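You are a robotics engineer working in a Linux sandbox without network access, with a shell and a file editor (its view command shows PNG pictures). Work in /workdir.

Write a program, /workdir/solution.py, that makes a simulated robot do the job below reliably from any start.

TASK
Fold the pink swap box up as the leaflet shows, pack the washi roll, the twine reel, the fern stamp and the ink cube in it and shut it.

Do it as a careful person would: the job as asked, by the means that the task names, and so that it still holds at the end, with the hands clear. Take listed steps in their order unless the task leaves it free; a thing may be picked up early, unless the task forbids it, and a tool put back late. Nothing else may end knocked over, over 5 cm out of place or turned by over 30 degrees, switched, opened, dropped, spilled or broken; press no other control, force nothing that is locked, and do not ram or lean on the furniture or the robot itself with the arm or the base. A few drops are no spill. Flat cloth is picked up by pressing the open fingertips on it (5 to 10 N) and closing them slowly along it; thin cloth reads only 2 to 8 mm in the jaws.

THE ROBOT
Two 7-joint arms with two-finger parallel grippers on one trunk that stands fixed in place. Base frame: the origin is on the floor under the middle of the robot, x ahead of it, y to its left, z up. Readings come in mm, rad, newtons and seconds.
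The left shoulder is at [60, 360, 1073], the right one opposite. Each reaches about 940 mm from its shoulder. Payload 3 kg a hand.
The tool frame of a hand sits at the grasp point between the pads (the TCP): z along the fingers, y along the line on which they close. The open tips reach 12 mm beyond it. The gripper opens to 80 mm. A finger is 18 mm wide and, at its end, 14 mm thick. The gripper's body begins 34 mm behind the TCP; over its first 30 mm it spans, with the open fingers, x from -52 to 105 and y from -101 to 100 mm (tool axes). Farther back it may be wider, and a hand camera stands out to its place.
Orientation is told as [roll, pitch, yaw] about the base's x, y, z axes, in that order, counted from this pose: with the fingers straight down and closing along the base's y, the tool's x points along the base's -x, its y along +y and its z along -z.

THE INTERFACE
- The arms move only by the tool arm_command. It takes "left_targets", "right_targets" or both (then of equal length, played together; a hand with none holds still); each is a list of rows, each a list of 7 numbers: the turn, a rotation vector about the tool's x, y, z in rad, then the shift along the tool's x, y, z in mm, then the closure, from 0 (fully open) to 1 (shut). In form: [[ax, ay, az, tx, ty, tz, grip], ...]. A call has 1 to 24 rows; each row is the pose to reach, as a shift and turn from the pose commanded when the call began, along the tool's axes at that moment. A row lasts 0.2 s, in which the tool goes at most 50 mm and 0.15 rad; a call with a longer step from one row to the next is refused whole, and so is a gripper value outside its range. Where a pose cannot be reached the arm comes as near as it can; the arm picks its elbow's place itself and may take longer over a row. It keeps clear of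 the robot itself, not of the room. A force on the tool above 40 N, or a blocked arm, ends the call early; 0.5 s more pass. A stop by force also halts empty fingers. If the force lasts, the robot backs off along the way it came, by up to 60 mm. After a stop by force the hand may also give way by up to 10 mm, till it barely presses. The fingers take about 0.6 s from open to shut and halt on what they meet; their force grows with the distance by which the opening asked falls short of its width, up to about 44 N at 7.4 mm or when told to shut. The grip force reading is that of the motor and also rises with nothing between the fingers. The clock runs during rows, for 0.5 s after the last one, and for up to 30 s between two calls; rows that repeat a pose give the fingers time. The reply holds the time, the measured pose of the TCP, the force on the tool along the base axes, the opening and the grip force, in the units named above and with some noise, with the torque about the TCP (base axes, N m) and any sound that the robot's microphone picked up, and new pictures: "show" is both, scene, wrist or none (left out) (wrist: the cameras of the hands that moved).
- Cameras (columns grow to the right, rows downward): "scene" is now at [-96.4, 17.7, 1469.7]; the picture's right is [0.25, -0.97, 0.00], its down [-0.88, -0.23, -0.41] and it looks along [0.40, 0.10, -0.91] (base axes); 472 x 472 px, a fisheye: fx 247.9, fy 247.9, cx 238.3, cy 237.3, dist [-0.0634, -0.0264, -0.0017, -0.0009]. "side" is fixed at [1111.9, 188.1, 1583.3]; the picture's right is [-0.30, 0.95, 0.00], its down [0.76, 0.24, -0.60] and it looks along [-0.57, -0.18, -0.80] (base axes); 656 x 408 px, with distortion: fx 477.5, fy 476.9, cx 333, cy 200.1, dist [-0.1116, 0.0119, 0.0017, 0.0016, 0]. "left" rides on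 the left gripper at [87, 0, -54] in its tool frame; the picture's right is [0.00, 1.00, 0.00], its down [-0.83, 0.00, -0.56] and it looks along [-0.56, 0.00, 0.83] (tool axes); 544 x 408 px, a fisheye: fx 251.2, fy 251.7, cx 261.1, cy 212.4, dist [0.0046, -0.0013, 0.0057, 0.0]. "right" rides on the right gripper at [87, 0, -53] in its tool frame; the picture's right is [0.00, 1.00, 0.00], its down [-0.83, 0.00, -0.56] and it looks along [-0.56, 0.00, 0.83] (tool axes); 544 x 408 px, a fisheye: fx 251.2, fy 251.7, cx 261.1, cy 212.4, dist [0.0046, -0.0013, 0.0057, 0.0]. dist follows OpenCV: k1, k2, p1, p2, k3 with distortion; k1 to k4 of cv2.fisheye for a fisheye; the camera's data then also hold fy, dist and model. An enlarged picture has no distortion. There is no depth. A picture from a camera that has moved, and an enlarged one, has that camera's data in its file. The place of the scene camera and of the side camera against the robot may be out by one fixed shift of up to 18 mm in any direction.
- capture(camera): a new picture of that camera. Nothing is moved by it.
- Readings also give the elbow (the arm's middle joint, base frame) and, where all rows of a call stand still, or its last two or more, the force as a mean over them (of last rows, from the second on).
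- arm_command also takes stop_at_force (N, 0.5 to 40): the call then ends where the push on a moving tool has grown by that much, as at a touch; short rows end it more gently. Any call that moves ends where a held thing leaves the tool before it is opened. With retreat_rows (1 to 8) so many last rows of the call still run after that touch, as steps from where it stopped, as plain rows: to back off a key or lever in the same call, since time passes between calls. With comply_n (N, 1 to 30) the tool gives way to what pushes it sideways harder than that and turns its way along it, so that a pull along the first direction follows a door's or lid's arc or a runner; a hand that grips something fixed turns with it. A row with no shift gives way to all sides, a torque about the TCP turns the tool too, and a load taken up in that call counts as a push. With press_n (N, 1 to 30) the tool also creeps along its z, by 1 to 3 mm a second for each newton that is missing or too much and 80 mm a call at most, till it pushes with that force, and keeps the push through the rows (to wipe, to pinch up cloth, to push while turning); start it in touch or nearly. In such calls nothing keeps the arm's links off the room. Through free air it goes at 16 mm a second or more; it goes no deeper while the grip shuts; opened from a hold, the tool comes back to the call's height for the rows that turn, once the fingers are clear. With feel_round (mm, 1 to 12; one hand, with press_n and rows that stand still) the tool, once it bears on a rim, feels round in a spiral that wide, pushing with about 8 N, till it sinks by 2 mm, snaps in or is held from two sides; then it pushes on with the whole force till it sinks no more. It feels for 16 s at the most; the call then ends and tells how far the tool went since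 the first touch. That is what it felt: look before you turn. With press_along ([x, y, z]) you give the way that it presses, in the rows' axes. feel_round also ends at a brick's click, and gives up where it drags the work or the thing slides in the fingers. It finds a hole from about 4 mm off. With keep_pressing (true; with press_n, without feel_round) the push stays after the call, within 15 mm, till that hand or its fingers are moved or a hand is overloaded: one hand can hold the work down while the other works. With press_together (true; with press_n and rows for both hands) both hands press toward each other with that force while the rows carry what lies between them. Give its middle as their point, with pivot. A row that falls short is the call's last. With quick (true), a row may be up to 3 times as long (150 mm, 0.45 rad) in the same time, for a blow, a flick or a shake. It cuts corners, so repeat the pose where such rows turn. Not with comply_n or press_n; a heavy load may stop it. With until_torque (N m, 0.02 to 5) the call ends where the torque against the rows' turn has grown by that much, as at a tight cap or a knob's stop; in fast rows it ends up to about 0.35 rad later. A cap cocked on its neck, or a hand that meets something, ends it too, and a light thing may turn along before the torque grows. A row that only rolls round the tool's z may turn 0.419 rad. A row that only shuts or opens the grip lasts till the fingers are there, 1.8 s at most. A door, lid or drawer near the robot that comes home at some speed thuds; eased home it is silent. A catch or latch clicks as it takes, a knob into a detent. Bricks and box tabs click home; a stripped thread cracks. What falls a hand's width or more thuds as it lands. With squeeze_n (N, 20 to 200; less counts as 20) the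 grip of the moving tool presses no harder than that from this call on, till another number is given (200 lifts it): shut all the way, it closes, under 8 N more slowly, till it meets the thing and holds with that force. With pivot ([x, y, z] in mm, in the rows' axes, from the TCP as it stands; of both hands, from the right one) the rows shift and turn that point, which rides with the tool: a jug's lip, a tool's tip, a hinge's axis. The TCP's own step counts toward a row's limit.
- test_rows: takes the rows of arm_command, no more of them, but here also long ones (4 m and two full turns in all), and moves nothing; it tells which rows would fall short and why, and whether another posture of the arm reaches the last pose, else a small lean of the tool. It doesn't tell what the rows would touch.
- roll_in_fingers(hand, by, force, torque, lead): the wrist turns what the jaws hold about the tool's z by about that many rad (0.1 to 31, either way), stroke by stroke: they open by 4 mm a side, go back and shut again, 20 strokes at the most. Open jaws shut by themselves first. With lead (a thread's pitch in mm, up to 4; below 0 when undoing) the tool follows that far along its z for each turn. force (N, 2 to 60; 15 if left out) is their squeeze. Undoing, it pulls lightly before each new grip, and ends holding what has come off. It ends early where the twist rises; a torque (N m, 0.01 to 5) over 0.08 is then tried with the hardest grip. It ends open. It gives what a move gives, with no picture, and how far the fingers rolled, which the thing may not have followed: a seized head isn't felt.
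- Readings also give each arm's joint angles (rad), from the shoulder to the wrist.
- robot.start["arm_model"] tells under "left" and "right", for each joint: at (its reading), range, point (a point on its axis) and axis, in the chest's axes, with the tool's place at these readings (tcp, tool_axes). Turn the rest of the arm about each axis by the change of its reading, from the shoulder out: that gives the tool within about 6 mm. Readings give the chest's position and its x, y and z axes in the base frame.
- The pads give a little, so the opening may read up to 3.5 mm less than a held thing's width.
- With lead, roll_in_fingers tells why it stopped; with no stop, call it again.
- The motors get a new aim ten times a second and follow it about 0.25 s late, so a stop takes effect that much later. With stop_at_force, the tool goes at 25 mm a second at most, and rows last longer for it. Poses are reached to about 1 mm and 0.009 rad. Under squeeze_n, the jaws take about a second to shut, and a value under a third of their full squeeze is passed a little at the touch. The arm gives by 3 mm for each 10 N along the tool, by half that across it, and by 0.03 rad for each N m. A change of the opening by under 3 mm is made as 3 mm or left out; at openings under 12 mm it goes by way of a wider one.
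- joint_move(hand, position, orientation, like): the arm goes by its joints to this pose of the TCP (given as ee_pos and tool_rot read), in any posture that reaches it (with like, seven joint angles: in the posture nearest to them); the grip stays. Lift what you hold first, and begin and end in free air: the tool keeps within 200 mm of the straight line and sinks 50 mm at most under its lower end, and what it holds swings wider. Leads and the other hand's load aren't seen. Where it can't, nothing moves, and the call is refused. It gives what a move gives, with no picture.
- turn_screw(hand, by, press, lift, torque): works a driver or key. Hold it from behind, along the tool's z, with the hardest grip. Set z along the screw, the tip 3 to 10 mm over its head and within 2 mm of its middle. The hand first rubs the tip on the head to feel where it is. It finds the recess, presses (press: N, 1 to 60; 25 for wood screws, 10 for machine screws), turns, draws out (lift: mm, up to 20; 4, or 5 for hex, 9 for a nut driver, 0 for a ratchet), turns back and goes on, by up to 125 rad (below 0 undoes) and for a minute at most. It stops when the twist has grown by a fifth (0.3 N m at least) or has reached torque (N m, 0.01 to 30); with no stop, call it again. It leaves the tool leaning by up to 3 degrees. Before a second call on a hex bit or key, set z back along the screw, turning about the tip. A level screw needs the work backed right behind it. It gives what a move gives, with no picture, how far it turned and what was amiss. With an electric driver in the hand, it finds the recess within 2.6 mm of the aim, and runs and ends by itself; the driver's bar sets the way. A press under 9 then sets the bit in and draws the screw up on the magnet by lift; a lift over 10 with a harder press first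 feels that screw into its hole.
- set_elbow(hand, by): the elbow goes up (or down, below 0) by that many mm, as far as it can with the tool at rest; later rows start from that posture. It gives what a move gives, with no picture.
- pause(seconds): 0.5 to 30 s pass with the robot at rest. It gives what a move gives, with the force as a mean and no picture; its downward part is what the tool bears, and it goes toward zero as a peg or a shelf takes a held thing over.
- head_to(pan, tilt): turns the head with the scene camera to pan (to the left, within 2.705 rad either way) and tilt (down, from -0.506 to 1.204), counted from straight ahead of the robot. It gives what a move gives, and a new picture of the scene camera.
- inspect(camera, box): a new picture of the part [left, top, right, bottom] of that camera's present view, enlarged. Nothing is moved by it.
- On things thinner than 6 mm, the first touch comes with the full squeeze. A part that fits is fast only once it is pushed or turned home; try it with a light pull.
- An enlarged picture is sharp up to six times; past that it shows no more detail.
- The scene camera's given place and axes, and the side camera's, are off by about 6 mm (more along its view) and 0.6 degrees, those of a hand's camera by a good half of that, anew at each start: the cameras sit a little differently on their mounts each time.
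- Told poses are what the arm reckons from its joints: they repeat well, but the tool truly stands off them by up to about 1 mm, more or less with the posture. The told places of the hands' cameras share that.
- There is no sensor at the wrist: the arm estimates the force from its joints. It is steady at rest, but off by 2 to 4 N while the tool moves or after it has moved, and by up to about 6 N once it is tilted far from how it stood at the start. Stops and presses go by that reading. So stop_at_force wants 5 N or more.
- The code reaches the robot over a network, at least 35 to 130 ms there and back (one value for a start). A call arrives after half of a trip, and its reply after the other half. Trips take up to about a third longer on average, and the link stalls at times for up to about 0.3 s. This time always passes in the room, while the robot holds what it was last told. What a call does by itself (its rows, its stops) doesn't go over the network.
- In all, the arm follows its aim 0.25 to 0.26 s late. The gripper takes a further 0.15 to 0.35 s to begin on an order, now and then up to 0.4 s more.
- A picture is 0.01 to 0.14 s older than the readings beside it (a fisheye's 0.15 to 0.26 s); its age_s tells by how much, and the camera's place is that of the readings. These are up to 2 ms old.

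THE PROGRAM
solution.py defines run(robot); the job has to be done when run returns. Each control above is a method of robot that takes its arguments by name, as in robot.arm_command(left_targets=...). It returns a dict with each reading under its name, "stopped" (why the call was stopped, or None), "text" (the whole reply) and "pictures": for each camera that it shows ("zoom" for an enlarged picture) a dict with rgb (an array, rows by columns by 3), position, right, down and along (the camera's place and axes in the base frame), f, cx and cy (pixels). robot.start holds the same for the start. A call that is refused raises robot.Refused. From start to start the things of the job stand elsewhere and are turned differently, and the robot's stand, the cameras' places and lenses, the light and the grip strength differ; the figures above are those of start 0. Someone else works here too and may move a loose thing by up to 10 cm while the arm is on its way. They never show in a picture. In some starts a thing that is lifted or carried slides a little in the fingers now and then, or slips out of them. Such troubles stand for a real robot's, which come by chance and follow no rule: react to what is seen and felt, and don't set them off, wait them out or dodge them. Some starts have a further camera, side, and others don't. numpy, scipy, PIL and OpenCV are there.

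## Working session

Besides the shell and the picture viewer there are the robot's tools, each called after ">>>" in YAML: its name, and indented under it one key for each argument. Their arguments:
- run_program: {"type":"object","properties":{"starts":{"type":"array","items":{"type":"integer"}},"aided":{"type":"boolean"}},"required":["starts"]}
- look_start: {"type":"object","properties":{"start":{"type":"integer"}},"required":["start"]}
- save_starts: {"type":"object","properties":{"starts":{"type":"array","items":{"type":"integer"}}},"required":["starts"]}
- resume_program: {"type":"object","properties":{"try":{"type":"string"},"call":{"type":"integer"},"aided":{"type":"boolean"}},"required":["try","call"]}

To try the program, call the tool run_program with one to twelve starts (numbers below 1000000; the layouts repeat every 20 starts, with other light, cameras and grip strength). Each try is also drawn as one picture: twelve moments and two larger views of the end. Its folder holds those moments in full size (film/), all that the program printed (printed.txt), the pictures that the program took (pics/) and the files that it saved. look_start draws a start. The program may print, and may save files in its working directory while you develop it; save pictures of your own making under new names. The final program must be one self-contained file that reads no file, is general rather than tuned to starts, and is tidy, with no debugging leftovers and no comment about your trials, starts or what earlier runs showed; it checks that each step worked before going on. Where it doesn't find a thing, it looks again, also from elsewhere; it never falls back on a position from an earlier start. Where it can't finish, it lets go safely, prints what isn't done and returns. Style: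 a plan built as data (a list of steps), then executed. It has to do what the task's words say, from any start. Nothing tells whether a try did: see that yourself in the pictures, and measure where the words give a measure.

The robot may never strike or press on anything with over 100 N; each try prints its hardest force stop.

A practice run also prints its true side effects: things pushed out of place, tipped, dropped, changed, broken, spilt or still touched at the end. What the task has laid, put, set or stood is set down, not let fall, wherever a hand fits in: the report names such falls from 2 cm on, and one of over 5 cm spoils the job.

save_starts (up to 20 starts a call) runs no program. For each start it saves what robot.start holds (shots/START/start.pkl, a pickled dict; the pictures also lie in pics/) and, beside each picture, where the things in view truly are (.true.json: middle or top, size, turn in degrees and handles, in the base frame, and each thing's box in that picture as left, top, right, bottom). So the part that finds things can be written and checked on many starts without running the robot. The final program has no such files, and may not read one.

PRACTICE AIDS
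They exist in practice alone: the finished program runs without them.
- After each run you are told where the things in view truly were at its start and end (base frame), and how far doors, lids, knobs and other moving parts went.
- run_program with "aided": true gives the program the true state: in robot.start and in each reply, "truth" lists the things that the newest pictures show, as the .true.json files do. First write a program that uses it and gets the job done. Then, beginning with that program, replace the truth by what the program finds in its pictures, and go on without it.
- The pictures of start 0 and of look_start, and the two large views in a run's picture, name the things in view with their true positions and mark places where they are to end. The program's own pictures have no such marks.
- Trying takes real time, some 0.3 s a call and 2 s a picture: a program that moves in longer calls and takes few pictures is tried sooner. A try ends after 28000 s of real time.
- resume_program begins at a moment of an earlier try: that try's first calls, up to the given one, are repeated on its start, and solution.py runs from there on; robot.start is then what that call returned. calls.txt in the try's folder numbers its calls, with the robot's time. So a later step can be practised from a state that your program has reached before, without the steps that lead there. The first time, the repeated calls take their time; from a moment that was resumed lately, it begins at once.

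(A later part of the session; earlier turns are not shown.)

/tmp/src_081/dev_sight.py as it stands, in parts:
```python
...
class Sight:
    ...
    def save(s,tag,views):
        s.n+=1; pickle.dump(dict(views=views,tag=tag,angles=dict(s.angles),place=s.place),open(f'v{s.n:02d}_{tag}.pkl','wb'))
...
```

>>> run_program:
  starts: [300010,311131,322252,333373,344494,355515,366636,377757,388878,399999]

```text
start 300010: the program ran to its end; ended at 1031 s after 605 calls; force stops 0; side effects: none; picture: runs/081_start300010/film.png
truly, at the start (base frame, mm): pink swap box middle [712.0, 87.0, 761.0], turned 12.0 degrees; washi roll middle [663.0, -209.0, 774.0], turned -5.0 degrees; pink swap box inside top [712.0, 89.0, 763.0], turned 12.0 degrees; twine reel middle [742.0, -216.0, 779.0], turned -5.0 degrees; fern stamp middle [656.0, -289.0, 775.0], turned -1.0 degrees; ink cube middle [736.0, -296.0, 774.0], turned -10.0 degrees; cream goods tray middle [699.0, -252.0, 766.0], turned -5.0 degrees; pink swap box left side middle [619.0, 68.0, 761.0], turned to 0.0 degrees (shut 90.0, open 0.0); pink swap box left back ear middle [599.0, 166.0, 761.0], turned to 0.0 degrees (shut 90.0, open 0.0); pink swap box back wall middle [692.0, 186.0, 761.0], turned to -0.0 degrees (shut 90.0, open 0.0); pink swap box left front ear middle [639.0, -33.0, 761.0], turned to -0.0 degrees (shut 90.0, open 0.0); pink swap box front wall middle [733.0, -11.0, 761.0], turned to -0.0 degrees (shut 90.0, open 0.0); pink swap box left lid wing middle [588.0, 265.0, 761.0], turned to 0.0 degrees (shut 90.0, open 0.0); pink swap box wall top middle [738.0, -36.0, 761.0], turned to 0.0 degrees (shut 90.0, open 0.0); pink swap box right side middle [806.0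, 107.0, 761.0], turned to 0.0 degrees (shut 90.0, open 0.0); pink swap box lid middle [673.0, 280.0, 761.0], turned to 0.0 degrees (shut 90.0, open 0.0)
truly, at the end (base frame, mm): pink swap box middle [636.0, 136.0, 761.0], turned -6.0 degrees; washi roll middle [612.0, 175.0, 773.0], turned 52.0 degrees; pink swap box inside top [636.0, 138.0, 763.0], turned -6.0 degrees; twine reel middle [673.0, 165.0, 778.0], turned -80.0 degrees; fern stamp middle [662.0, 107.0, 774.0], turned -7.0 degrees; ink cube middle [602.0, 117.0, 773.0], turned -97.0 degrees; pink swap box wall top middle [628.0, 60.0, 804.0], turned to 90.9 degrees (shut 90.0, open 0.0); pink swap box front wall middle [627.0, 57.0, 783.0], turned to 89.3 degrees (shut 90.0, open 0.0); pink swap box inner wall middle [628.0, 64.0, 783.0], turned to 88.2 degrees (shut 90.0, open 0.0); pink swap box right front ear middle [674.0, 55.0, 783.0], turned to 89.5 degrees (shut 90.0, open 0.0); pink swap box lid flap middle [629.0, 69.0, 782.0], turned to 95.1 degrees (shut 90.0, open 0.0); pink swap box left front ear middle [581.0, 66.0, 783.0], turned to 89.5 degrees (shut 90.0, open 0.0); pink swap box lid middle [636.0, 141.0, 802.0], turned to 91.5 degrees (shut 90.0, open 0.0); pink swap box back wall middle [644.0, 214.0, 783.0], turned to 90.6 degrees (shut 90.0, open 0.0); pink swap box left back ear middle [595.0, 217.0, 783.0], turned to 90.0 degrees (shut 90.0, open 0.0); pink swap box right back ear middle [694.0, 206.0, 783.0], turned to 90.0 degrees (shut 90.0, open 0.0)
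truly, parts that move: pink swap box left side turns from 90 (shut) to 0 (open) degrees: 0 at the start, 0 to 139.3 on the way, 89.3 at the end; pink swap box left back ear turns from 90 (shut) to 0 (open) degrees: 0 at the start, -10.2 to 149.6 on the way, 90 at the end; pink swap box back wall turns from 90 (shut) to 0 (open) degrees: -0 at the start, -1 to 90.6 on the way, 90.6 at the end; pink swap box left front ear turns from 90 (shut) to 0 (open) degrees: -0 at the start, -10.2 to 150.7 on the way, 89.5 at the end; pink swap box front wall turns from 90 (shut) to 0 (open) degrees: -0 at the start, -0 to 90.9 on the way, 89.3 at the end; pink swap box left lid wing turns from 90 (shut) to 0 (open) degrees: 0 at the start, -0.2 to 110.5 on the way, 87.4 at the end; pink swap box wall top turns from 90 (shut) to 0 (open) degrees: 0 at the start, 0 to 98 on the way, 90.9 at the end; pink swap box right side turns from 90 (shut) to 0 (open) degrees: 0 at the start, 0 to 139.7 on the way, 89.3 at the end
The box is folded, packed and shut.

start 311131: the program ran to its end; ended at 1178 s after 675 calls; force stops 0; side effects: none; picture: runs/081_start311131/film.png
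truly, at the start (base frame, mm): pink swap box middle [555.0, 222.0, 761.0], turned -7.0 degrees; washi roll middle [569.0, -139.0, 774.0], turned -112.0 degrees; pink swap box inside top [555.0, 223.0, 763.0], turned -7.0 degrees; twine reel middle [538.0, -213.0, 779.0], turned -112.0 degrees; fern stamp middle [495.0, -108.0, 775.0], turned -108.0 degrees; ink cube middle [464.0, -182.0, 774.0], turned -117.0 degrees; journal cover middle [782.0, -185.0, 799.0], turned to -0.0 degrees (shut 0.0, open 192.0); box leaflet middle [755.0, 238.0, 883.0], turned -90.0 degrees; brown junk journal middle [788.0, -192.0, 779.0], turned -102.0 degrees; cream goods tray middle [517.0, -161.0, 766.0], turned -112.0 degrees; pink swap box right side middle [649.0, 210.0, 761.0], turned to 0.0 degrees (shut 90.0, open 0.0); pink swap box back wall middle [567.0, 322.0, 761.0], turned to -0.0 degrees (shut 90.0, open 0.0); pink swap box right back ear middle [662.0, 309.0, 761.0], turned to 0.0 degrees (shut 90.0, open 0.0); pink swap box left side middle [460.0, 233.0, 761.0], turned to 0.0 degrees (shut 90.0, open 0.0); pink swap box front wall middle [542.0, 122.0, 761.0], turned to -0.0 degrees (shut 90.0, open 0.0); pink swap box left back ear middle [472.0, 333.0, 761.0], turned to 0.0 degrees (shut 90.0, open 0.0)
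truly, at the end (base frame, mm): pink swap box middle [522.0, 138.0, 761.0], turned -5.0 degrees; washi roll middle [497.0, 176.0, 773.0], turned -51.0 degrees; pink swap box inside top [523.0, 140.0, 763.0], turned -5.0 degrees; twine reel middle [555.0, 173.0, 778.0], turned 177.0 degrees; fern stamp middle [550.0, 110.0, 774.0], turned 176.0 degrees; ink cube middle [490.0, 117.0, 773.0], turned 175.0 degrees; pink swap box wall top middle [516.0, 63.0, 804.0], turned to 90.8 degrees (shut 90.0, open 0.0); pink swap box front wall middle [516.0, 59.0, 783.0], turned to 89.3 degrees (shut 90.0, open 0.0); pink swap box inner wall middle [517.0, 66.0, 783.0], turned to 88.2 degrees (shut 90.0, open 0.0); pink swap box left front ear middle [469.0, 66.0, 783.0], turned to 89.5 degrees (shut 90.0, open 0.0); pink swap box right front ear middle [563.0, 59.0, 783.0], turned to 89.5 degrees (shut 90.0, open 0.0); pink swap box lid flap middle [517.0, 74.0, 781.0], turned to 103.0 degrees (shut 90.0, open 0.0); cream goods tray middle [516.0, -160.0, 766.0], turned -112.0 degrees; pink swap box lid middle [523.0, 143.0, 801.0], turned to 92.0 degrees (shut 90.0, open 0.0); pink swap box back wall middle [529.0, 217.0, 783.0], turned to 90.6 degrees (shut 90.0, open 0.0); pink swap box left back ear middle [479.0, 218.0, 783.0], turned to 90.0 degrees (shut 90.0, open 0.0)
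truly, parts that move: journal cover turns from 0 (shut) to 192 (open) degrees: -0 at the start, -0 to -0 on the way, -0 at the end; pink swap box right side turns from 90 (shut) to 0 (open) degrees: 0 at the start, 0 to 140.3 on the way, 89.3 at the end; pink swap box back wall turns from 90 (shut) to 0 (open) degrees: -0 at the start, -1 to 90.6 on the way, 90.6 at the end; pink swap box right back ear turns from 90 (shut) to 0 (open) degrees: 0 at the start, -12.5 to 151.7 on the way, 90 at the end; pink swap box left side turns from 90 (shut) to 0 (open) degrees: 0 at the start, 0 to 139.5 on the way, 89.3 at the end; pink swap box front wall turns from 90 (shut) to 0 (open) degrees: -0 at the start, -0 to 90.7 on the way, 89.3 at the end; pink swap box left back ear turns from 90 (shut) to 0 (open) degrees: 0 at the start, -10.8 to 152.6 on the way, 90 at the end; pink swap box inner wall turns from 90 (shut) to 0 (open) degrees: 0 at the start, 0 to 109.7 on the way, 88.2 at the end
The box is folded, packed and shut.

start 322252: the program ran to its end; ended at 1213 s after 691 calls; force stops 0; side effects: none; picture: runs/081_start322252/film.png
truly, at the start (base frame, mm): pink swap box middle [612.0, 49.0, 761.0], turned -1.0 degrees; washi roll middle [563.0, -224.0, 774.0], turned -5.0 degrees; pink swap box inside top [612.0, 51.0, 763.0], turned -1.0 degrees; twine reel middle [643.0, -230.0, 779.0], turned -5.0 degrees; fern stamp middle [557.0, -304.0, 775.0], turned -1.0 degrees; ink cube middle [636.0, -310.0, 774.0], turned -10.0 degrees; pink swap box left side middle [516.0, 51.0, 761.0], turned to 0.0 degrees (shut 90.0, open 0.0); pink swap box left back ear middle [519.0, 151.0, 761.0], turned to 0.0 degrees (shut 90.0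, open 0.0); pink swap box left front ear middle [514.0, -52.0, 761.0], turned to -0.0 degrees (shut 90.0, open 0.0); pink swap box back wall middle [614.0, 150.0, 761.0], turned to -0.0 degrees (shut 90.0, open 0.0); pink swap box front wall middle [609.0, -52.0, 761.0], turned to -0.0 degrees (shut 90.0, open 0.0); pink swap box wall top middle [609.0, -77.0, 761.0], turned to 0.0 degrees (shut 90.0, open 0.0); pink swap box left lid wing middle [531.0, 250.0, 761.0], turned to 0.0 degrees (shut 90.0, open 0.0); pink swap box inner wall middle [608.0, -101.0, 761.0], turned to 0.0 degrees (shut 90.0, open 0.0); pink swap box right side middle [708.0, 47.0, 761.0], turned to 0.0 degrees (shut 90.0, open 0.0); pink swap box lid middle [617.0, 245.0, 761.0], turned to 0.0 degrees (shut 90.0, open 0.0)
truly, at the end (base frame, mm): pink swap box middle [537.0, 139.0, 761.0], turned -5.0 degrees; washi roll middle [512.0, 178.0, 773.0], turned 55.0 degrees; pink swap box inside top [538.0, 140.0, 763.0], turned -5.0 degrees; twine reel middle [570.0, 174.0, 778.0], turned -77.0 degrees; fern stamp middle [563.0, 112.0, 774.0], turned -5.0 degrees; ink cube middle [506.0, 119.0, 773.0], turned -95.0 degrees; pink swap box wall top middle [531.0, 63.0, 804.0], turned to 90.9 degrees (shut 90.0, open 0.0); pink swap box front wall middle [531.0, 60.0, 783.0], turned to 89.3 degrees (shut 90.0, open 0.0); pink swap box inner wall middle [531.0, 67.0, 783.0], turned to 88.1 degrees (shut 90.0, open 0.0); pink swap box left front ear middle [484.0, 67.0, 783.0], turned to 89.5 degrees (shut 90.0, open 0.0); pink swap box lid flap middle [532.0, 72.0, 782.0], turned to 94.8 degrees (shut 90.0, open 0.0); pink swap box right front ear middle [578.0, 59.0, 783.0], turned to 89.5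 degrees (shut 90.0, open 0.0); pink swap box lid middle [538.0, 143.0, 802.0], turned to 91.6 degrees (shut 90.0, open 0.0); pink swap box back wall middle [544.0, 217.0, 783.0], turned to 90.6 degrees (shut 90.0, open 0.0); pink swap box right back ear middle [593.0, 210.0, 783.0], turned to 90.0 degrees (shut 90.0, open 0.0); pink swap box left back ear middle [494.0, 218.0, 783.0], turned to 90.0 degrees (shut 90.0, open 0.0)
truly, parts that move: pink swap box left side turns from 90 (shut) to 0 (open) degrees: 0 at the start, 0 to 139.4 on the way, 89.3 at the end; pink swap box left back ear turns from 90 (shut) to 0 (open) degrees: 0 at the start, -10.5 to 149.4 on the way, 90 at the end; pink swap box left front ear turns from 90 (shut) to 0 (open) degrees: -0 at the start, -10.5 to 151.1 on the way, 89.5 at the end; pink swap box back wall turns from 90 (shut) to 0 (open) degrees: -0 at the start, -1.1 to 90.6 on the way, 90.6 at the end; pink swap box front wall turns from 90 (shut) to 0 (open) degrees: -0 at the start, -0 to 91.1 on the way, 89.3 at the end; pink swap box wall top turns from 90 (shut) to 0 (open) degrees: 0 at the start, 0 to 98 on the way, 90.9 at the end; pink swap box left lid wing turns from 90 (shut) to 0 (open) degrees: 0 at the start, 0 to 105.5 on the way, 87.4 at the end; pink swap box inner wall turns from 90 (shut) to 0 (open) degrees: 0 at the start, 0 to 109.8 on the way, 88.1 at the end
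The box is folded, packed and shut.

start 333373: the program ran to its end; ended at 1193 s after 704 calls; force stops 0; side effects: none; picture: runs/081_start333373/film.png
truly, at the start (base frame, mm): pink swap box middle [495.0, 162.0, 761.0], turned 5.0 degrees; washi roll middle [521.0, -101.0, 774.0], turned -93.0 degrees; pink swap box inside top [495.0, 164.0, 763.0], turned 5.0 degrees; twine reel middle [517.0, -180.0, 779.0], turned -93.0 degrees; fern stamp middle [441.0, -96.0, 775.0], turned -89.0 degrees; ink cube middle [437.0, -176.0, 774.0], turned -98.0 degrees; journal cover middle [732.0, -235.0, 799.0], turned to -0.0 degrees (shut 0.0, open 192.0); box leaflet middle [715.0, 250.0, 883.0], turned -90.0 degrees; brown junk journal middle [738.0, -242.0, 779.0], turned -102.0 degrees; pink swap box right side middle [590.0, 171.0, 761.0], turned to 0.0 degrees (shut 90.0, open 0.0); pink swap box right back ear middle [581.0, 270.0, 761.0], turned to 0.0 degrees (shut 90.0, open 0.0); pink swap box back wall middle [486.0, 263.0, 761.0], turned to -0.0 degrees (shut 90.0, open 0.0); cream goods tray middle [479.0, -138.0, 766.0], turned -93.0 degrees; pink swap box right front ear middle [599.0, 68.0, 761.0], turned to -0.0 degrees (shut 90.0, open 0.0); pink swap box right lid wing middle [563.0, 368.0, 761.0], turned to 0.0 degrees (shut 90.0, open 0.0); pink swap box front wall middle [504.0, 62.0, 761.0], turned to -0.0 degrees (shut 90.0, open 0.0)
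truly, at the end (base frame, mm): pink swap box middle [482.0, 142.0, 761.0], turned -1.0 degrees; washi roll middle [454.0, 176.0, 773.0], turned -30.0 degrees; pink swap box inside top [482.0, 143.0, 763.0], turned -1.0 degrees; twine reel middle [515.0, 178.0, 778.0], turned -159.0 degrees; fern stamp middle [512.0, 115.0, 774.0], turned 179.0 degrees; ink cube middle [454.0, 116.0, 773.0], turned 179.0 degrees; pink swap box wall top middle [481.0, 66.0, 804.0], turned to 90.9 degrees (shut 90.0, open 0.0); pink swap box front wall middle [481.0, 62.0, 783.0], turned to 89.3 degrees (shut 90.0, open 0.0); pink swap box inner wall middle [481.0, 69.0, 783.0], turned to 88.2 degrees (shut 90.0, open 0.0); pink swap box right front ear middle [528.0, 65.0, 783.0], turned to 89.5 degrees (shut 90.0, open 0.0); pink swap box left front ear middle [434.0, 67.0, 783.0], turned to 89.5 degrees (shut 90.0, open 0.0); pink swap box lid flap middle [481.0, 77.0, 782.0], turned to 102.0 degrees (shut 90.0, open 0.0); cream goods tray middle [479.0, -138.0, 766.0], turned -93.0 degrees; pink swap box lid middle [483.0, 146.0, 801.0], turned to 91.9 degrees (shut 90.0, open 0.0); pink swap box back wall middle [484.0, 220.0, 783.0], turned to 90.6 degrees (shut 90.0, open 0.0); pink swap box right back ear middle [534.0, 216.0, 783.0], turned to 90.0 degrees (shut 90.0, open 0.0)
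truly, parts that move: journal cover turns from 0 (shut) to 192 (open) degrees: -0 at the start, -0 to -0 on the way, -0 at the end; pink swap box right side turns from 90 (shut) to 0 (open) degrees: 0 at the start, 0 to 140.4 on the way, 89.3 at the end; pink swap box right back ear turns from 90 (shut) to 0 (open) degrees: 0 at the start, -12.6 to 152.4 on the way, 90 at the end; pink swap box back wall turns from 90 (shut) to 0 (open) degrees: -0 at the start, -1.1 to 90.6 on the way, 90.6 at the end; pink swap box right front ear turns from 90 (shut) to 0 (open) degrees: -0 at the start, -12.6 to 150.4 on the way, 89.5 at the end; pink swap box right lid wing turns from 90 (shut) to 0 (open) degrees: 0 at the start, 0 to 99.1 on the way, 87.4 at the end; pink swap box front wall turns from 90 (shut) to 0 (open) degrees: -0 at the start, -0 to 90.7 on the way, 89.3 at the end; pink swap box inner wall turns from 90 (shut) to 0 (open) degrees: 0 at the start, 0 to 108.7 on the way, 88.2 at the end
The box is folded, packed and shut.

start 344494: the program ran to its end; ended at 1165 s after 610 calls; force stops 0; side effects: fern stamp was let fall 3 cm into its place; picture: runs/081_start344494/film.png
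truly, at the start (base frame, mm): pink swap box middle [599.0, 263.0, 761.0], turned -5.0 degrees; washi roll middle [631.0, -8.0, 774.0], turned -92.0 degrees; pink swap box inside top [599.0, 265.0, 763.0], turned -5.0 degrees; twine reel middle [628.0, -88.0, 779.0], turned -92.0 degrees; fern stamp middle [551.0, -5.0, 775.0], turned -88.0 degrees; ink cube middle [548.0, -85.0, 774.0], turned -97.0 degrees; pink swap box left front ear middle [495.0, 169.0, 761.0], turned to -0.0 degrees (shut 90.0, open 0.0); cream goods tray middle [589.0, -46.0, 766.0], turned -92.0 degrees; pink swap box left side middle [504.0, 272.0, 761.0], turned to 0.0 degrees (shut 90.0, open 0.0); pink swap box front wall middle [590.0, 163.0, 761.0], turned to -0.0 degrees (shut 90.0, open 0.0); pink swap box wall top middle [588.0, 138.0, 761.0], turned to 0.0 degrees (shut 90.0, open 0.0); pink swap box inner wall middle [585.0, 114.0, 761.0], turned to 0.0 degrees (shut 90.0, open 0.0); pink swap box left back ear middle [513.0, 371.0, 761.0], turned to 0.0 degrees (shut 90.0, open 0.0); pink swap box back wall middle [608.0, 364.0, 761.0], turned to -0.0 degrees (shut 90.0, open 0.0); pink swap box right front ear middle [685.0, 152.0, 761.0], turned to -0.0 degrees (shut 90.0, open 0.0); journal cover middle [832.0, -135.0, 799.0], turned to -0.0 degrees (shut 0.0, open 192.0)
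truly, at the end (base frame, mm): pink swap box middle [533.0, 140.0, 761.0], turned 0.0 degrees; washi roll middle [505.0, 176.0, 773.0], turned -27.0 degrees; pink swap box inside top [533.0, 142.0, 763.0], turned 0.0 degrees; twine reel middle [563.0, 179.0, 778.0], turned -157.0 degrees; fern stamp middle [559.0, 35.0, 792.0], turned -47.0 degrees; ink cube middle [548.0, -85.0, 774.0], turned -97.0 degrees; pink swap box lid flap middle [531.0, 399.0, 821.0], turned to 96.5 degrees (shut 90.0, open 0.0); pink swap box lid middle [532.0, 334.0, 787.0], turned to 6.6 degrees (shut 90.0, open 0.0); pink swap box left lid wing middle [453.0, 332.0, 801.0], turned to 58.1 degrees (shut 90.0, open 0.0); pink swap box right lid wing middle [611.0, 334.0, 800.0], turned to 52.8 degrees (shut 90.0, open 0.0); pink swap box wall top middle [533.0, 64.0, 805.0], turned to 86.3 degrees (shut 90.0, open 0.0); cream goods tray middle [589.0, -46.0, 766.0], turned -92.0 degrees; pink swap box front wall middle [533.0, 61.0, 783.0], turned to 89.3 degrees (shut 90.0, open 0.0); pink swap box inner wall middle [533.0, 68.0, 784.0], turned to 92.8 degrees (shut 90.0, open 0.0); pink swap box right front ear middle [580.0, 65.0, 783.0], turned to 89.5 degrees (shut 90.0, open 0.0); pink swap box left front ear middle [486.0, 64.0, 783.0], turned to 89.5 degrees (shut 90.0, open 0.0)
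truly, parts that move: pink swap box left front ear turns from 90 (shut) to 0 (open) degrees: -0 at the start, -9.4 to 151.8 on the way, 89.5 at the end; pink swap box left side turns from 90 (shut) to 0 (open) degrees: 0 at the start, 0 to 138.9 on the way, 89.1 at the end; pink swap box front wall turns from 90 (shut) to 0 (open) degrees: -0 at the start, -0 to 90.6 on the way, 89.3 at the end; pink swap box wall top turns from 90 (shut) to 0 (open) degrees: 0 at the start, 0 to 98.3 on the way, 86.3 at the end; pink swap box inner wall turns from 90 (shut) to 0 (open) degrees: 0 at the start, 0 to 106.1 on the way, 92.8 at the end; pink swap box left back ear turns from 90 (shut) to 0 (open) degrees: 0 at the start, -9.4 to 150.4 on the way, 88.2 at the end; pink swap box back wall turns from 90 (shut) to 0 (open) degrees: -0 at the start, -1.1 to 8.8 on the way, 8.2 at the end; pink swap box right front ear turns from 90 (shut) to 0 (open) degrees: -0 at the start, -11 to 151.3 on the way, 89.5 at the end
Trouble in "pack the fern stamp": stopped in row 8 (right hand): the held thing left the tool; the commanded pose is now the measured one
Trouble in "pack the fern stamp": the fern stamp is not in the jaws
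Trouble in "pack the fern stamp": the fern stamp is not in the jaws
Trouble in "pack the fern stamp": the fern stamp is not in the jaws
Trouble in "pack the fern stamp": the fern stamp is not in the jaws
Trouble in "pack the fern stamp": the fern stamp is not in the jaws
Not done: pack the fern stamp; pack the ink cube; slide the box into place; press the front wall level again; bring the lid over, wings inside; shut the lid, tuck inside

start 355515: the program ran to its end; ended at 1095 s after 626 calls; force stops 0; side effects: none; picture: runs/081_start355515/film.png
truly, at the start (base frame, mm): pink swap box middle [629.0, 235.0, 761.0], turned 2.0 degrees; washi roll middle [680.0, -1.0, 774.0], turned -92.0 degrees; pink swap box inside top [629.0, 237.0, 763.0], turned 2.0 degrees; twine reel middle [677.0, -81.0, 779.0], turned -92.0 degrees; fern stamp middle [600.0, 2.0, 775.0], turned -88.0 degrees; ink cube middle [597.0, -78.0, 774.0], turned -97.0 degrees; pink swap box left side middle [533.0, 232.0, 761.0], turned to 0.0 degrees (shut 90.0, open 0.0); pink swap box left back ear middle [530.0, 332.0, 761.0], turned to 0.0 degrees (shut 90.0, open 0.0); pink swap box back wall middle [625.0, 336.0, 761.0], turned to -0.0 degrees (shut 90.0, open 0.0); cream goods tray middle [638.0, -40.0, 766.0], turned -92.0 degrees; pink swap box right side middle [724.0, 239.0, 761.0], turned to 0.0 degrees (shut 90.0, open 0.0); pink swap box left front ear middle [537.0, 129.0, 761.0], turned to -0.0 degrees (shut 90.0, open 0.0); pink swap box front wall middle [633.0, 134.0, 761.0], turned to -0.0 degrees (shut 90.0, open 0.0); pink swap box right back ear middle [720.0, 339.0, 761.0], turned to 0.0 degrees (shut 90.0, open 0.0); pink swap box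 left lid wing middle [535.0, 431.0, 761.0], turned to 0.0 degrees (shut 90.0, open 0.0); pink swap box lid middle [621.0, 431.0, 761.0], turned to 0.0 degrees (shut 90.0, open 0.0)
truly, at the end (base frame, mm): pink swap box middle [586.0, 204.0, 761.0], turned -4.0 degrees; washi roll middle [558.0, 242.0, 773.0], turned -30.0 degrees; pink swap box inside top [586.0, 206.0, 763.0], turned -4.0 degrees; twine reel middle [620.0, 240.0, 778.0], turned -161.0 degrees; fern stamp middle [611.0, 176.0, 774.0], turned -3.0 degrees; ink cube middle [555.0, 183.0, 773.0], turned 176.0 degrees; pink swap box wall top middle [581.0, 129.0, 805.0], turned to 90.6 degrees (shut 90.0, open 0.0); pink swap box front wall middle [581.0, 125.0, 783.0], turned to 89.3 degrees (shut 90.0, open 0.0); pink swap box inner wall middle [581.0, 132.0, 783.0], turned to 88.5 degrees (shut 90.0, open 0.0); pink swap box right front ear middle [628.0, 125.0, 783.0], turned to 89.5 degrees (shut 90.0, open 0.0); pink swap box left front ear middle [534.0, 132.0, 783.0], turned to 89.5 degrees (shut 90.0, open 0.0); pink swap box lid flap middle [582.0, 140.0, 781.0], turned to 102.8 degrees (shut 90.0, open 0.0); cream goods tray middle [638.0, -40.0, 766.0], turned -92.0 degrees; pink swap box lid middle [586.0, 209.0, 801.0], turned to 92.1 degrees (shut 90.0, open 0.0); pink swap box back wall middle [592.0, 283.0, 783.0], turned to 90.6 degrees (shut 90.0, open 0.0); pink swap box left back ear middle [542.0, 283.0, 783.0], turned to 90.0 degrees (shut 90.0, open 0.0)
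truly, parts that move: pink swap box left side turns from 90 (shut) to 0 (open) degrees: 0 at the start, 0 to 140.4 on the way, 89.4 at the end; pink swap box left back ear turns from 90 (shut) to 0 (open) degrees: 0 at the start, -12.6 to 153.6 on the way, 90 at the end; pink swap box back wall turns from 90 (shut) to 0 (open) degrees: -0 at the start, -1.1 to 90.6 on the way, 90.6 at the end; pink swap box right side turns from 90 (shut) to 0 (open) degrees: 0 at the start, 0 to 140.7 on the way, 89.3 at the end; pink swap box left front ear turns from 90 (shut) to 0 (open) degrees: -0 at the start, -12.7 to 149.1 on the way, 89.5 at the end; pink swap box front wall turns from 90 (shut) to 0 (open) degrees: -0 at the start, -0 to 90.7 on the way, 89.3 at the end; pink swap box right back ear turns from 90 (shut) to 0 (open) degrees: 0 at the start, -13.2 to 152.6 on the way, 90 at the end; pink swap box left lid wing turns from 90 (shut) to 0 (open) degrees: 0 at the start, 0 to 107.3 on the way, 87.4 at the end
The box is folded, packed and shut.

start 366636: the program ran to its end; ended at 1084 s after 621 calls; force stops 0; side effects: none; picture: runs/081_start366636/film.png
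truly, at the start (base frame, mm): pink swap box middle [589.0, 172.0, 761.0], turned 13.0 degrees; washi roll middle [621.0, -97.0, 774.0], turned -87.0 degrees; pink swap box inside top [588.0, 174.0, 763.0], turned 13.0 degrees; twine reel middle [625.0, -177.0, 779.0], turned -87.0 degrees; fern stamp middle [541.0, -100.0, 775.0], turned -83.0 degrees; ink cube middle [545.0, -180.0, 774.0], turned -92.0 degrees; box leaflet middle [805.0, 252.0, 883.0], turned -89.0 degrees; pink swap box right side middle [682.0, 195.0, 761.0], turned to 0.0 degrees (shut 90.0, open 0.0); pink swap box front wall middle [612.0, 74.0, 761.0], turned to -0.0 degrees (shut 90.0, open 0.0); pink swap box back wall middle [565.0, 270.0, 761.0], turned to -0.0 degrees (shut 90.0, open 0.0); pink swap box right back ear middle [658.0, 292.0, 761.0], turned to 0.0 degrees (shut 90.0, open 0.0); pink swap box right front ear middle [705.0, 94.0, 761.0], turned to -0.0 degrees (shut 90.0, open 0.0); pink swap box wall top middle [618.0, 50.0, 761.0], turned to 0.0 degrees (shut 90.0, open 0.0); pink swap box left side middle [495.0, 150.0, 761.0], turned to 0.0 degrees (shut 90.0, open 0.0); pink swap box inner wall middle [623.0, 26.0, 761.0], turned to 0.0 degrees (shut 90.0, open 0.0); cream goods tray middle [583.0, -138.0, 766.0], turned -87.0 degrees
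truly, at the end (base frame, mm): pink swap box middle [536.0, 137.0, 761.0], turned -4.0 degrees; washi roll middle [510.0, 176.0, 773.0], turned -27.0 degrees; pink swap box inside top [536.0, 139.0, 763.0], turned -4.0 degrees; twine reel middle [570.0, 173.0, 778.0], turned -157.0 degrees; fern stamp middle [562.0, 109.0, 774.0], turned -4.0 degrees; ink cube middle [505.0, 116.0, 773.0], turned 175.0 degrees; pink swap box wall top middle [531.0, 61.0, 805.0], turned to 90.1 degrees (shut 90.0, open 0.0); pink swap box front wall middle [530.0, 58.0, 783.0], turned to 89.3 degrees (shut 90.0, open 0.0); pink swap box inner wall middle [531.0, 65.0, 783.0], turned to 88.9 degrees (shut 90.0, open 0.0); pink swap box right front ear middle [578.0, 58.0, 783.0], turned to 89.5 degrees (shut 90.0, open 0.0); pink swap box left front ear middle [484.0, 65.0, 783.0], turned to 89.5 degrees (shut 90.0, open 0.0); pink swap box lid flap middle [531.0, 71.0, 781.0], turned to 95.8 degrees (shut 90.0, open 0.0); cream goods tray middle [583.0, -138.0, 766.0], turned -87.0 degrees; pink swap box lid middle [537.0, 142.0, 801.0], turned to 91.9 degrees (shut 90.0, open 0.0); pink swap box back wall middle [542.0, 216.0, 783.0], turned to 90.6 degrees (shut 90.0, open 0.0); pink swap box left back ear middle [492.0, 216.0, 783.0], turned to 90.0 degrees (shut 90.0, open 0.0)
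truly, parts that move: pink swap box right side turns from 90 (shut) to 0 (open) degrees: 0 at the start, 0 to 139.9 on the way, 89.3 at the end; pink swap box front wall turns from 90 (shut) to 0 (open) degrees: -0 at the start, -0 to 90.7 on the way, 89.3 at the end; pink swap box back wall turns from 90 (shut) to 0 (open) degrees: -0 at the start, -1 to 90.6 on the way, 90.6 at the end; pink swap box right back ear turns from 90 (shut) to 0 (open) degrees: 0 at the start, -11.6 to 152.8 on the way, 90 at the end; pink swap box right front ear turns from 90 (shut) to 0 (open) degrees: -0 at the start, -11.6 to 149.5 on the way, 89.5 at the end; pink swap box wall top turns from 90 (shut) to 0 (open) degrees: 0 at the start, 0 to 98.3 on the way, 90.1 at the end; pink swap box left side turns from 90 (shut) to 0 (open) degrees: 0 at the start, 0 to 140.5 on the way, 89.3 at the end; pink swap box inner wall turns from 90 (shut) to 0 (open) degrees: 0 at the start, 0 to 108.3 on the way, 88.9 at the end
The box is folded, packed and shut.

start 377757: the program ran to its end; ended at 1073 s after 638 calls; force stops 0; side effects: none; picture: runs/081_start377757/film.png
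truly, at the start (base frame, mm): pink swap box middle [586.0, 40.0, 761.0], turned 13.0 degrees; washi roll middle [596.0, -244.0, 774.0], turned -96.0 degrees; pink swap box inside top [586.0, 41.0, 763.0], turned 13.0 degrees; twine reel middle [587.0, -323.0, 779.0], turned -96.0 degrees; fern stamp middle [517.0, -235.0, 775.0], turned -92.0 degrees; ink cube middle [508.0, -314.0, 774.0], turned -101.0 degrees; pink swap box back wall middle [564.0, 138.0, 761.0], turned to -0.0 degrees (shut 90.0, open 0.0); pink swap box left back ear middle [471.0, 116.0, 761.0], turned to 0.0 degrees (shut 90.0, open 0.0); pink swap box left side middle [493.0, 19.0, 761.0], turned to 0.0 degrees (shut 90.0, open 0.0); pink swap box right back ear middle [657.0, 158.0, 761.0], turned to 0.0 degrees (shut 90.0, open 0.0); pink swap box lid middle [543.0, 231.0, 761.0], turned to 0.0 degrees (shut 90.0, open 0.0); pink swap box left lid wing middle [459.0, 215.0, 761.0], turned to 0.0 degrees (shut 90.0, open 0.0); pink swap box right side middle [679.0, 60.0, 761.0], turned to 0.0 degrees (shut 90.0, open 0.0); pink swap box front wall middle [608.0, -59.0, 761.0], turned to -0.0 degrees (shut 90.0, open 0.0); pink swap box right lid wing middle [626.0, 253.0, 761.0], turned to 0.0 degrees (shut 90.0, open 0.0); box leaflet middle [815.0, 150.0, 883.0], turned -90.0 degrees
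truly, at the end (base frame, mm): pink swap box middle [535.0, 139.0, 761.0], turned -4.0 degrees; washi roll middle [508.0, 177.0, 773.0], turned -36.0 degrees; pink swap box inside top [535.0, 140.0, 763.0], turned -4.0 degrees; twine reel middle [568.0, 175.0, 778.0], turned -166.0 degrees; fern stamp middle [562.0, 110.0, 774.0], turned 177.0 degrees; ink cube middle [503.0, 116.0, 773.0], turned 176.0 degrees; pink swap box wall top middle [530.0, 63.0, 805.0], turned to 89.9 degrees (shut 90.0, open 0.0); pink swap box front wall middle [529.0, 60.0, 783.0], turned to 89.3 degrees (shut 90.0, open 0.0); pink swap box inner wall middle [530.0, 67.0, 783.0], turned to 89.2 degrees (shut 90.0, open 0.0); pink swap box right front ear middle [577.0, 60.0, 783.0], turned to 89.5 degrees (shut 90.0, open 0.0); pink swap box left front ear middle [483.0, 66.0, 783.0], turned to 89.5 degrees (shut 90.0, open 0.0); pink swap box lid flap middle [530.0, 73.0, 781.0], turned to 98.4 degrees (shut 90.0, open 0.0); pink swap box lid middle [535.0, 143.0, 801.0], turned to 91.9 degrees (shut 90.0, open 0.0); pink swap box back wall middle [540.0, 217.0, 783.0], turned to 90.6 degrees (shut 90.0, open 0.0); pink swap box right back ear middle [590.0, 211.0, 783.0], turned to 90.0 degrees (shut 90.0, open 0.0); pink swap box left back ear middle [490.0, 218.0, 783.0], turned to 90.0 degrees (shut 90.0, open 0.0)
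truly, parts that move: pink swap box back wall turns from 90 (shut) to 0 (open) degrees: -0 at the start, -1.1 to 90.6 on the way, 90.6 at the end; pink swap box left back ear turns from 90 (shut) to 0 (open) degrees: 0 at the start, -10.1 to 151.8 on the way, 90 at the end; pink swap box left side turns from 90 (shut) to 0 (open) degrees: 0 at the start, 0 to 139.2 on the way, 89.3 at the end; pink swap box right back ear turns from 90 (shut) to 0 (open) degrees: 0 at the start, -11 to 151.3 on the way, 90 at the end; pink swap box lid turns from 90 (shut) to 0 (open) degrees: 0 at the start, -0.4 to 91.9 on the way, 91.9 at the end; pink swap box left lid wing turns from 90 (shut) to 0 (open) degrees: 0 at the start, 0 to 105.9 on the way, 87.4 at the end; pink swap box right side turns from 90 (shut) to 0 (open) degrees: 0 at the start, 0 to 139.6 on the way, 89.3 at the end; pink swap box front wall turns from 90 (shut) to 0 (open) degrees: -0 at the start, -0 to 90.6 on the way, 89.3 at the end
The box is folded, packed and shut.

start 388878: the program ran to its end; ended at 1033 s after 604 calls; force stops 0; side effects: none; picture: runs/081_start388878/film.png
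truly, at the start (base frame, mm): pink swap box middle [632.0, 141.0, 761.0], turned 10.0 degrees; washi roll middle [665.0, -103.0, 774.0], turned -90.0 degrees; pink swap box inside top [632.0, 143.0, 763.0], turned 10.0 degrees; twine reel middle [665.0, -183.0, 779.0], turned -90.0 degrees; fern stamp middle [585.0, -103.0, 775.0], turned -86.0 degrees; ink cube middle [585.0, -183.0, 774.0], turned -95.0 degrees; pink swap box left back ear middle [521.0, 223.0, 761.0], turned to 0.0 degrees (shut 90.0, open 0.0); pink swap box back wall middle [615.0, 240.0, 761.0], turned to -0.0 degrees (shut 90.0, open 0.0); pink swap box left side middle [538.0, 125.0, 761.0], turned to 0.0 degrees (shut 90.0, open 0.0); pink swap box left lid wing middle [514.0, 323.0, 761.0], turned to 0.0 degrees (shut 90.0, open 0.0); pink swap box lid middle [599.0, 334.0, 761.0], turned to 0.0 degrees (shut 90.0, open 0.0); pink swap box right back ear middle [709.0, 256.0, 761.0], turned to 0.0 degrees (shut 90.0, open 0.0); pink swap box right side middle [727.0, 157.0, 761.0], turned to 0.0 degrees (shut 90.0, open 0.0); pink swap box left front ear middle [556.0, 23.0, 761.0], turned to -0.0 degrees (shut 90.0, open 0.0); pink swap box right lid wing middle [683.0, 352.0, 761.0], turned to 0.0 degrees (shut 90.0, open 0.0); pink swap box front wall middle [649.0, 42.0, 761.0], turned to -0.0 degrees (shut 90.0, open 0.0)
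truly, at the end (base frame, mm): pink swap box middle [587.0, 139.0, 761.0], turned -4.0 degrees; washi roll middle [561.0, 177.0, 773.0], turned -30.0 degrees; pink swap box inside top [587.0, 140.0, 763.0], turned -4.0 degrees; twine reel middle [619.0, 174.0, 778.0], turned -160.0 degrees; fern stamp middle [615.0, 110.0, 774.0], turned -5.0 degrees; ink cube middle [554.0, 119.0, 773.0], turned 175.0 degrees; pink swap box wall top middle [581.0, 63.0, 805.0], turned to 90.3 degrees (shut 90.0, open 0.0); pink swap box front wall middle [581.0, 60.0, 783.0], turned to 89.3 degrees (shut 90.0, open 0.0); pink swap box inner wall middle [581.0, 67.0, 783.0], turned to 88.7 degrees (shut 90.0, open 0.0); pink swap box left front ear middle [534.0, 67.0, 783.0], turned to 89.5 degrees (shut 90.0, open 0.0); pink swap box right front ear middle [628.0, 59.0, 783.0], turned to 89.5 degrees (shut 90.0, open 0.0); pink swap box lid flap middle [581.0, 72.0, 781.0], turned to 95.8 degrees (shut 90.0, open 0.0); cream goods tray middle [625.0, -143.0, 766.0], turned -90.0 degrees; pink swap box back wall middle [593.0, 217.0, 783.0], turned to 90.6 degrees (shut 90.0, open 0.0); pink swap box lid middle [587.0, 143.0, 801.0], turned to 92.0 degrees (shut 90.0, open 0.0); pink swap box left back ear middle [543.0, 218.0, 783.0], turned to 90.0 degrees (shut 90.0, open 0.0)
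truly, parts that move: pink swap box left back ear turns from 90 (shut) to 0 (open) degrees: 0 at the start, -10.6 to 151.6 on the way, 90 at the end; pink swap box back wall turns from 90 (shut) to 0 (open) degrees: -0 at the start, -1.1 to 90.6 on the way, 90.6 at the end; pink swap box left side turns from 90 (shut) to 0 (open) degrees: 0 at the start, 0 to 139.5 on the way, 89.3 at the end; pink swap box left lid wing turns from 90 (shut) to 0 (open) degrees: 0 at the start, 0 to 107.8 on the way, 87.4 at the end; pink swap box lid turns from 90 (shut) to 0 (open) degrees: 0 at the start, -0.4 to 92 on the way, 92 at the end; pink swap box right back ear turns from 90 (shut) to 0 (open) degrees: 0 at the start, -11.9 to 151.2 on the way, 90 at the end; pink swap box right side turns from 90 (shut) to 0 (open) degrees: 0 at the start, 0 to 140 on the way, 89.3 at the end; pink swap box left front ear turns from 90 (shut) to 0 (open) degrees: -0 at the start, -10.6 to 152.5 on the way, 89.5 at the end
The box is folded, packed and shut.

start 399999: the program ran to its end; ended at 1020 s after 608 calls; force stops 0; side effects: none; picture: runs/081_start399999/film.png
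truly, at the start (base frame, mm): pink swap box middle [630.0, 188.0, 761.0], turned 8.0 degrees; washi roll middle [675.0, -100.0, 774.0], turned -90.0 degrees; pink swap box inside top [630.0, 190.0, 763.0], turned 8.0 degrees; twine reel middle [675.0, -180.0, 779.0], turned -90.0 degrees; fern stamp middle [595.0, -100.0, 775.0], turned -86.0 degrees; ink cube middle [595.0, -180.0, 774.0], turned -95.0 degrees; cream goods tray middle [635.0, -140.0, 766.0], turned -90.0 degrees; pink swap box left side middle [536.0, 174.0, 761.0], turned to 0.0 degrees (shut 90.0, open 0.0); pink swap box left back ear middle [522.0, 273.0, 761.0], turned to 0.0 degrees (shut 90.0, open 0.0); pink swap box left front ear middle [551.0, 72.0, 761.0], turned to -0.0 degrees (shut 90.0, open 0.0); pink swap box back wall middle [616.0, 288.0, 761.0], turned to -0.0 degrees (shut 90.0, open 0.0); pink swap box front wall middle [645.0, 88.0, 761.0], turned to -0.0 degrees (shut 90.0, open 0.0); pink swap box wall top middle [648.0, 64.0, 761.0], turned to 0.0 degrees (shut 90.0, open 0.0); journal cover middle [882.0, -235.0, 799.0], turned to -0.0 degrees (shut 0.0, open 192.0); pink swap box left lid wing middle [517.0, 373.0, 761.0], turned to 0.0 degrees (shut 90.0, open 0.0); pink swap box right side middle [725.0, 202.0, 761.0], turned to 0.0 degrees (shut 90.0, open 0.0)
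truly, at the end (base frame, mm): pink swap box middle [586.0, 141.0, 761.0], turned -1.0 degrees; washi roll middle [557.0, 178.0, 773.0], turned -84.0 degrees; pink swap box inside top [586.0, 143.0, 763.0], turned -1.0 degrees; twine reel middle [617.0, 177.0, 778.0], turned -156.0 degrees; fern stamp middle [615.0, 115.0, 774.0], turned -1.0 degrees; ink cube middle [556.0, 118.0, 773.0], turned 179.0 degrees; pink swap box wall top middle [584.0, 65.0, 804.0], turned to 90.7 degrees (shut 90.0, open 0.0); pink swap box front wall middle [584.0, 62.0, 783.0], turned to 89.3 degrees (shut 90.0, open 0.0); pink swap box inner wall middle [584.0, 69.0, 783.0], turned to 88.3 degrees (shut 90.0, open 0.0); pink swap box right front ear middle [631.0, 64.0, 783.0], turned to 89.5 degrees (shut 90.0, open 0.0); pink swap box left front ear middle [537.0, 66.0, 783.0], turned to 89.5 degrees (shut 90.0, open 0.0); pink swap box lid flap middle [584.0, 76.0, 781.0], turned to 101.5 degrees (shut 90.0, open 0.0); cream goods tray middle [635.0, -140.0, 766.0], turned -90.0 degrees; pink swap box lid middle [586.0, 146.0, 801.0], turned to 92.1 degrees (shut 90.0, open 0.0); pink swap box back wall middle [588.0, 220.0, 783.0], turned to 90.6 degrees (shut 90.0, open 0.0); pink swap box right back ear middle [637.0, 215.0, 783.0], turned to 90.0 degrees (shut 90.0, open 0.0)
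truly, parts that move: pink swap box left side turns from 90 (shut) to 0 (open) degrees: 0 at the start, 0 to 140.6 on the way, 89.4 at the end; pink swap box left back ear turns from 90 (shut) to 0 (open) degrees: 0 at the start, -13 to 152.4 on the way, 90 at the end; pink swap box left front ear turns from 90 (shut) to 0 (open) degrees: -0 at the start, -13 to 151.8 on the way, 89.5 at the end; pink swap box back wall turns from 90 (shut) to 0 (open) degrees: -0 at the start, -1.2 to 90.6 on the way, 90.6 at the end; pink swap box front wall turns from 90 (shut) to 0 (open) degrees: -0 at the start, -0 to 90.7 on the way, 89.3 at the end; pink swap box wall top turns from 90 (shut) to 0 (open) degrees: 0 at the start, 0 to 98.8 on the way, 90.7 at the end; journal cover turns from 0 (shut) to 192 (open) degrees: -0 at the start, -0 to -0 on the way, -0 at the end; pink swap box left lid wing turns from 90 (shut) to 0 (open) degrees: 0 at the start, 0 to 108.3 on the way, 87.4 at the end
The box is folded, packed and shut.
```

```bash
cd /workdir/runs/081_start344494; ls pics | grep png | tail -42 | tr '\n' ' '; tail -130 calls.txt | awk '{printf "%s:%s ", $1, substr($4,1,3)}'
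```

```text
546_right.png 551_zoom.png 556_right.png 560_left.png 561_right.png 562_zoom.png 565_right.png 573_right.png 576_right.png 578_right.png 580_right.png 582_right.png 585_right.png 587_right.png 589_right.png 591_right.png 595_left.png 596_right.png 597_zoom.png 600_right.png 603_right.png 606_right.png 608_right.png 616_left.png 617_right.png 618_zoom.png 621_right.png 628_left.png 629_right.png 630_zoom.png 633_right.png 640_left.png 641_right.png 642_zoom.png 645_right.png 653_left.png 654_right.png 655_zoom.png 658_right.png 665_left.png 666_right.png 667_zoom.png 481:arm 482:arm 483:arm 484:cap 485:arm 486:arm 487:arm 488:joi 489:cap 490:cap 491:ins 492:arm 493:arm 494:cap 495:arm 496:arm 497:arm 498:arm 499:ins 500:arm 501:arm 502:arm 503:arm 504:cap 505:arm 506:arm 507:arm 508:cap 509:cap 510:ins 511:arm 512:arm 513:cap 514:arm 515:arm 516:arm 517:arm 518:arm 519:arm 520:arm 521:cap 522:arm 523:cap 524:arm 525:cap 526:arm 527:cap 528:arm 529:cap 530:arm 531:cap 532:arm 533:cap 534:arm 535:cap 536:arm 537:cap 538:arm 539:arm 540:cap 541:cap 542:ins 543:arm 544:arm 545:cap 546:arm 547:arm 548:cap 549:arm 550:arm 551:cap 552:arm 553:cap 554:arm 555:arm 556:arm 557:arm 558:arm 559:arm 560:cap 561:cap 562:ins 563:arm 564:arm 565:cap 566:arm 567:arm 568:arm 569:arm 570:arm 571:arm 572:cap 573:cap 574:ins 575:arm 576:arm 577:cap 578:arm 579:arm 580:arm 581:arm 582:arm 583:arm 584:cap 585:cap 586:ins 587:arm 588:arm 589:cap 590:arm 591:arm 592:arm 593:arm 594:arm 595:arm 596:cap 597:cap 598:ins 599:arm 600:arm 601:cap 602:arm 603:arm 604:arm 605:arm 606:arm 607:arm 608:cap 609:cap 610:ins 
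```

View /workdir/runs/081_start344494/film.png

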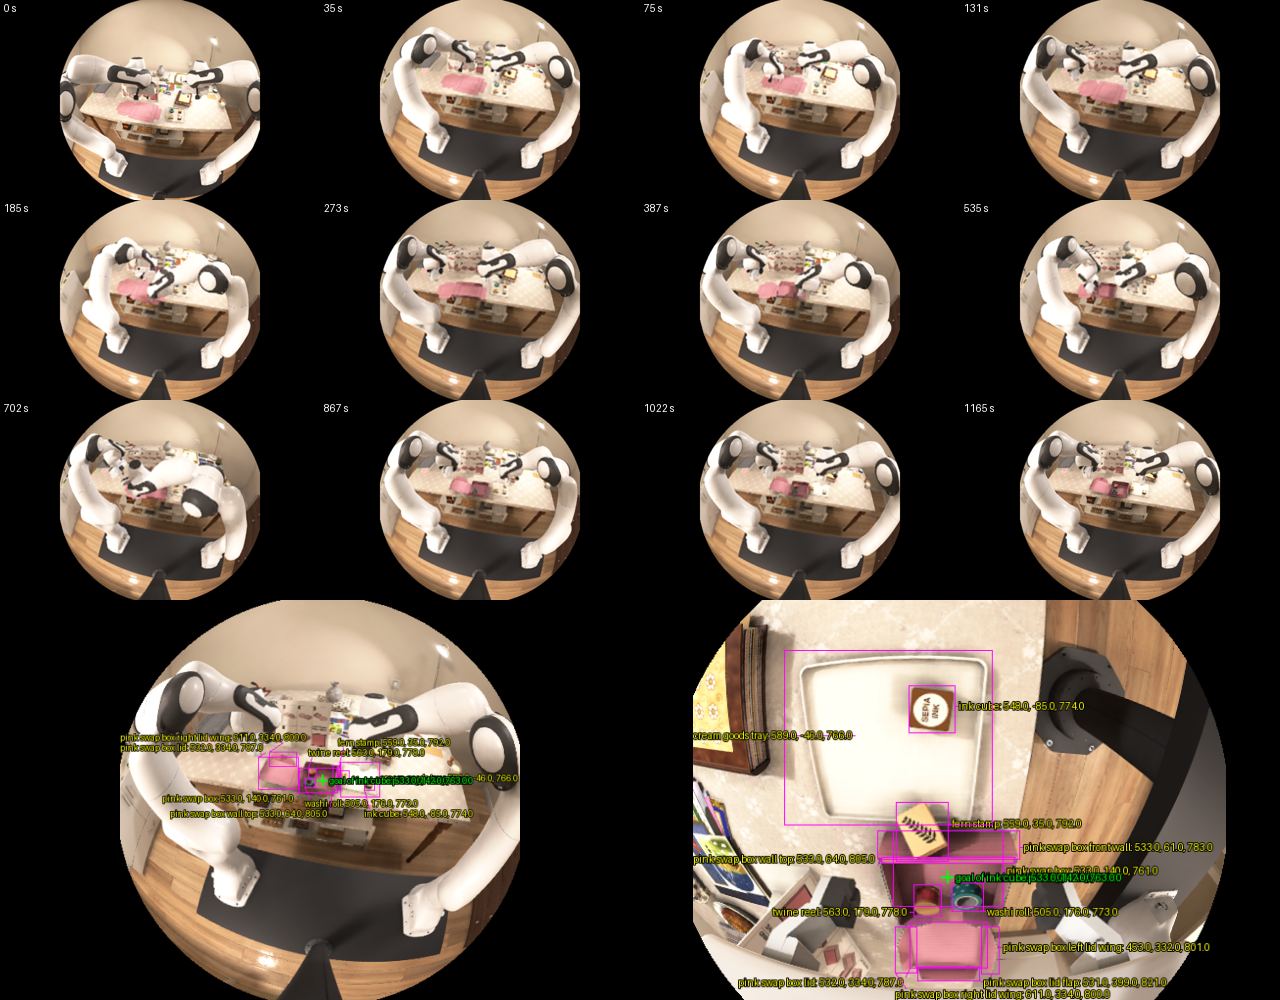

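```bash
cd /workdir/runs/081_start344494/pics; python3 -c "
from PIL import Image
fs=('565_right.png','573_right.png','600_right.png','608_right.png','621_right.png','658_right.png','597_zoom.png','667_zoom.png')
W=Image.new('RGB',(544*3,408*3))
for i,f in enumerate(fs):
    im=Image.open(f).convert('RGB')
    if 'zoom' in f: im=im.crop((230,110,430,260)).resize((544,408),Image.LANCZOS)
    W.paste(im,(i%3*544,i//3*408))
W.save('/workdir/my/a.png')
"
```

```text
(no output)
```

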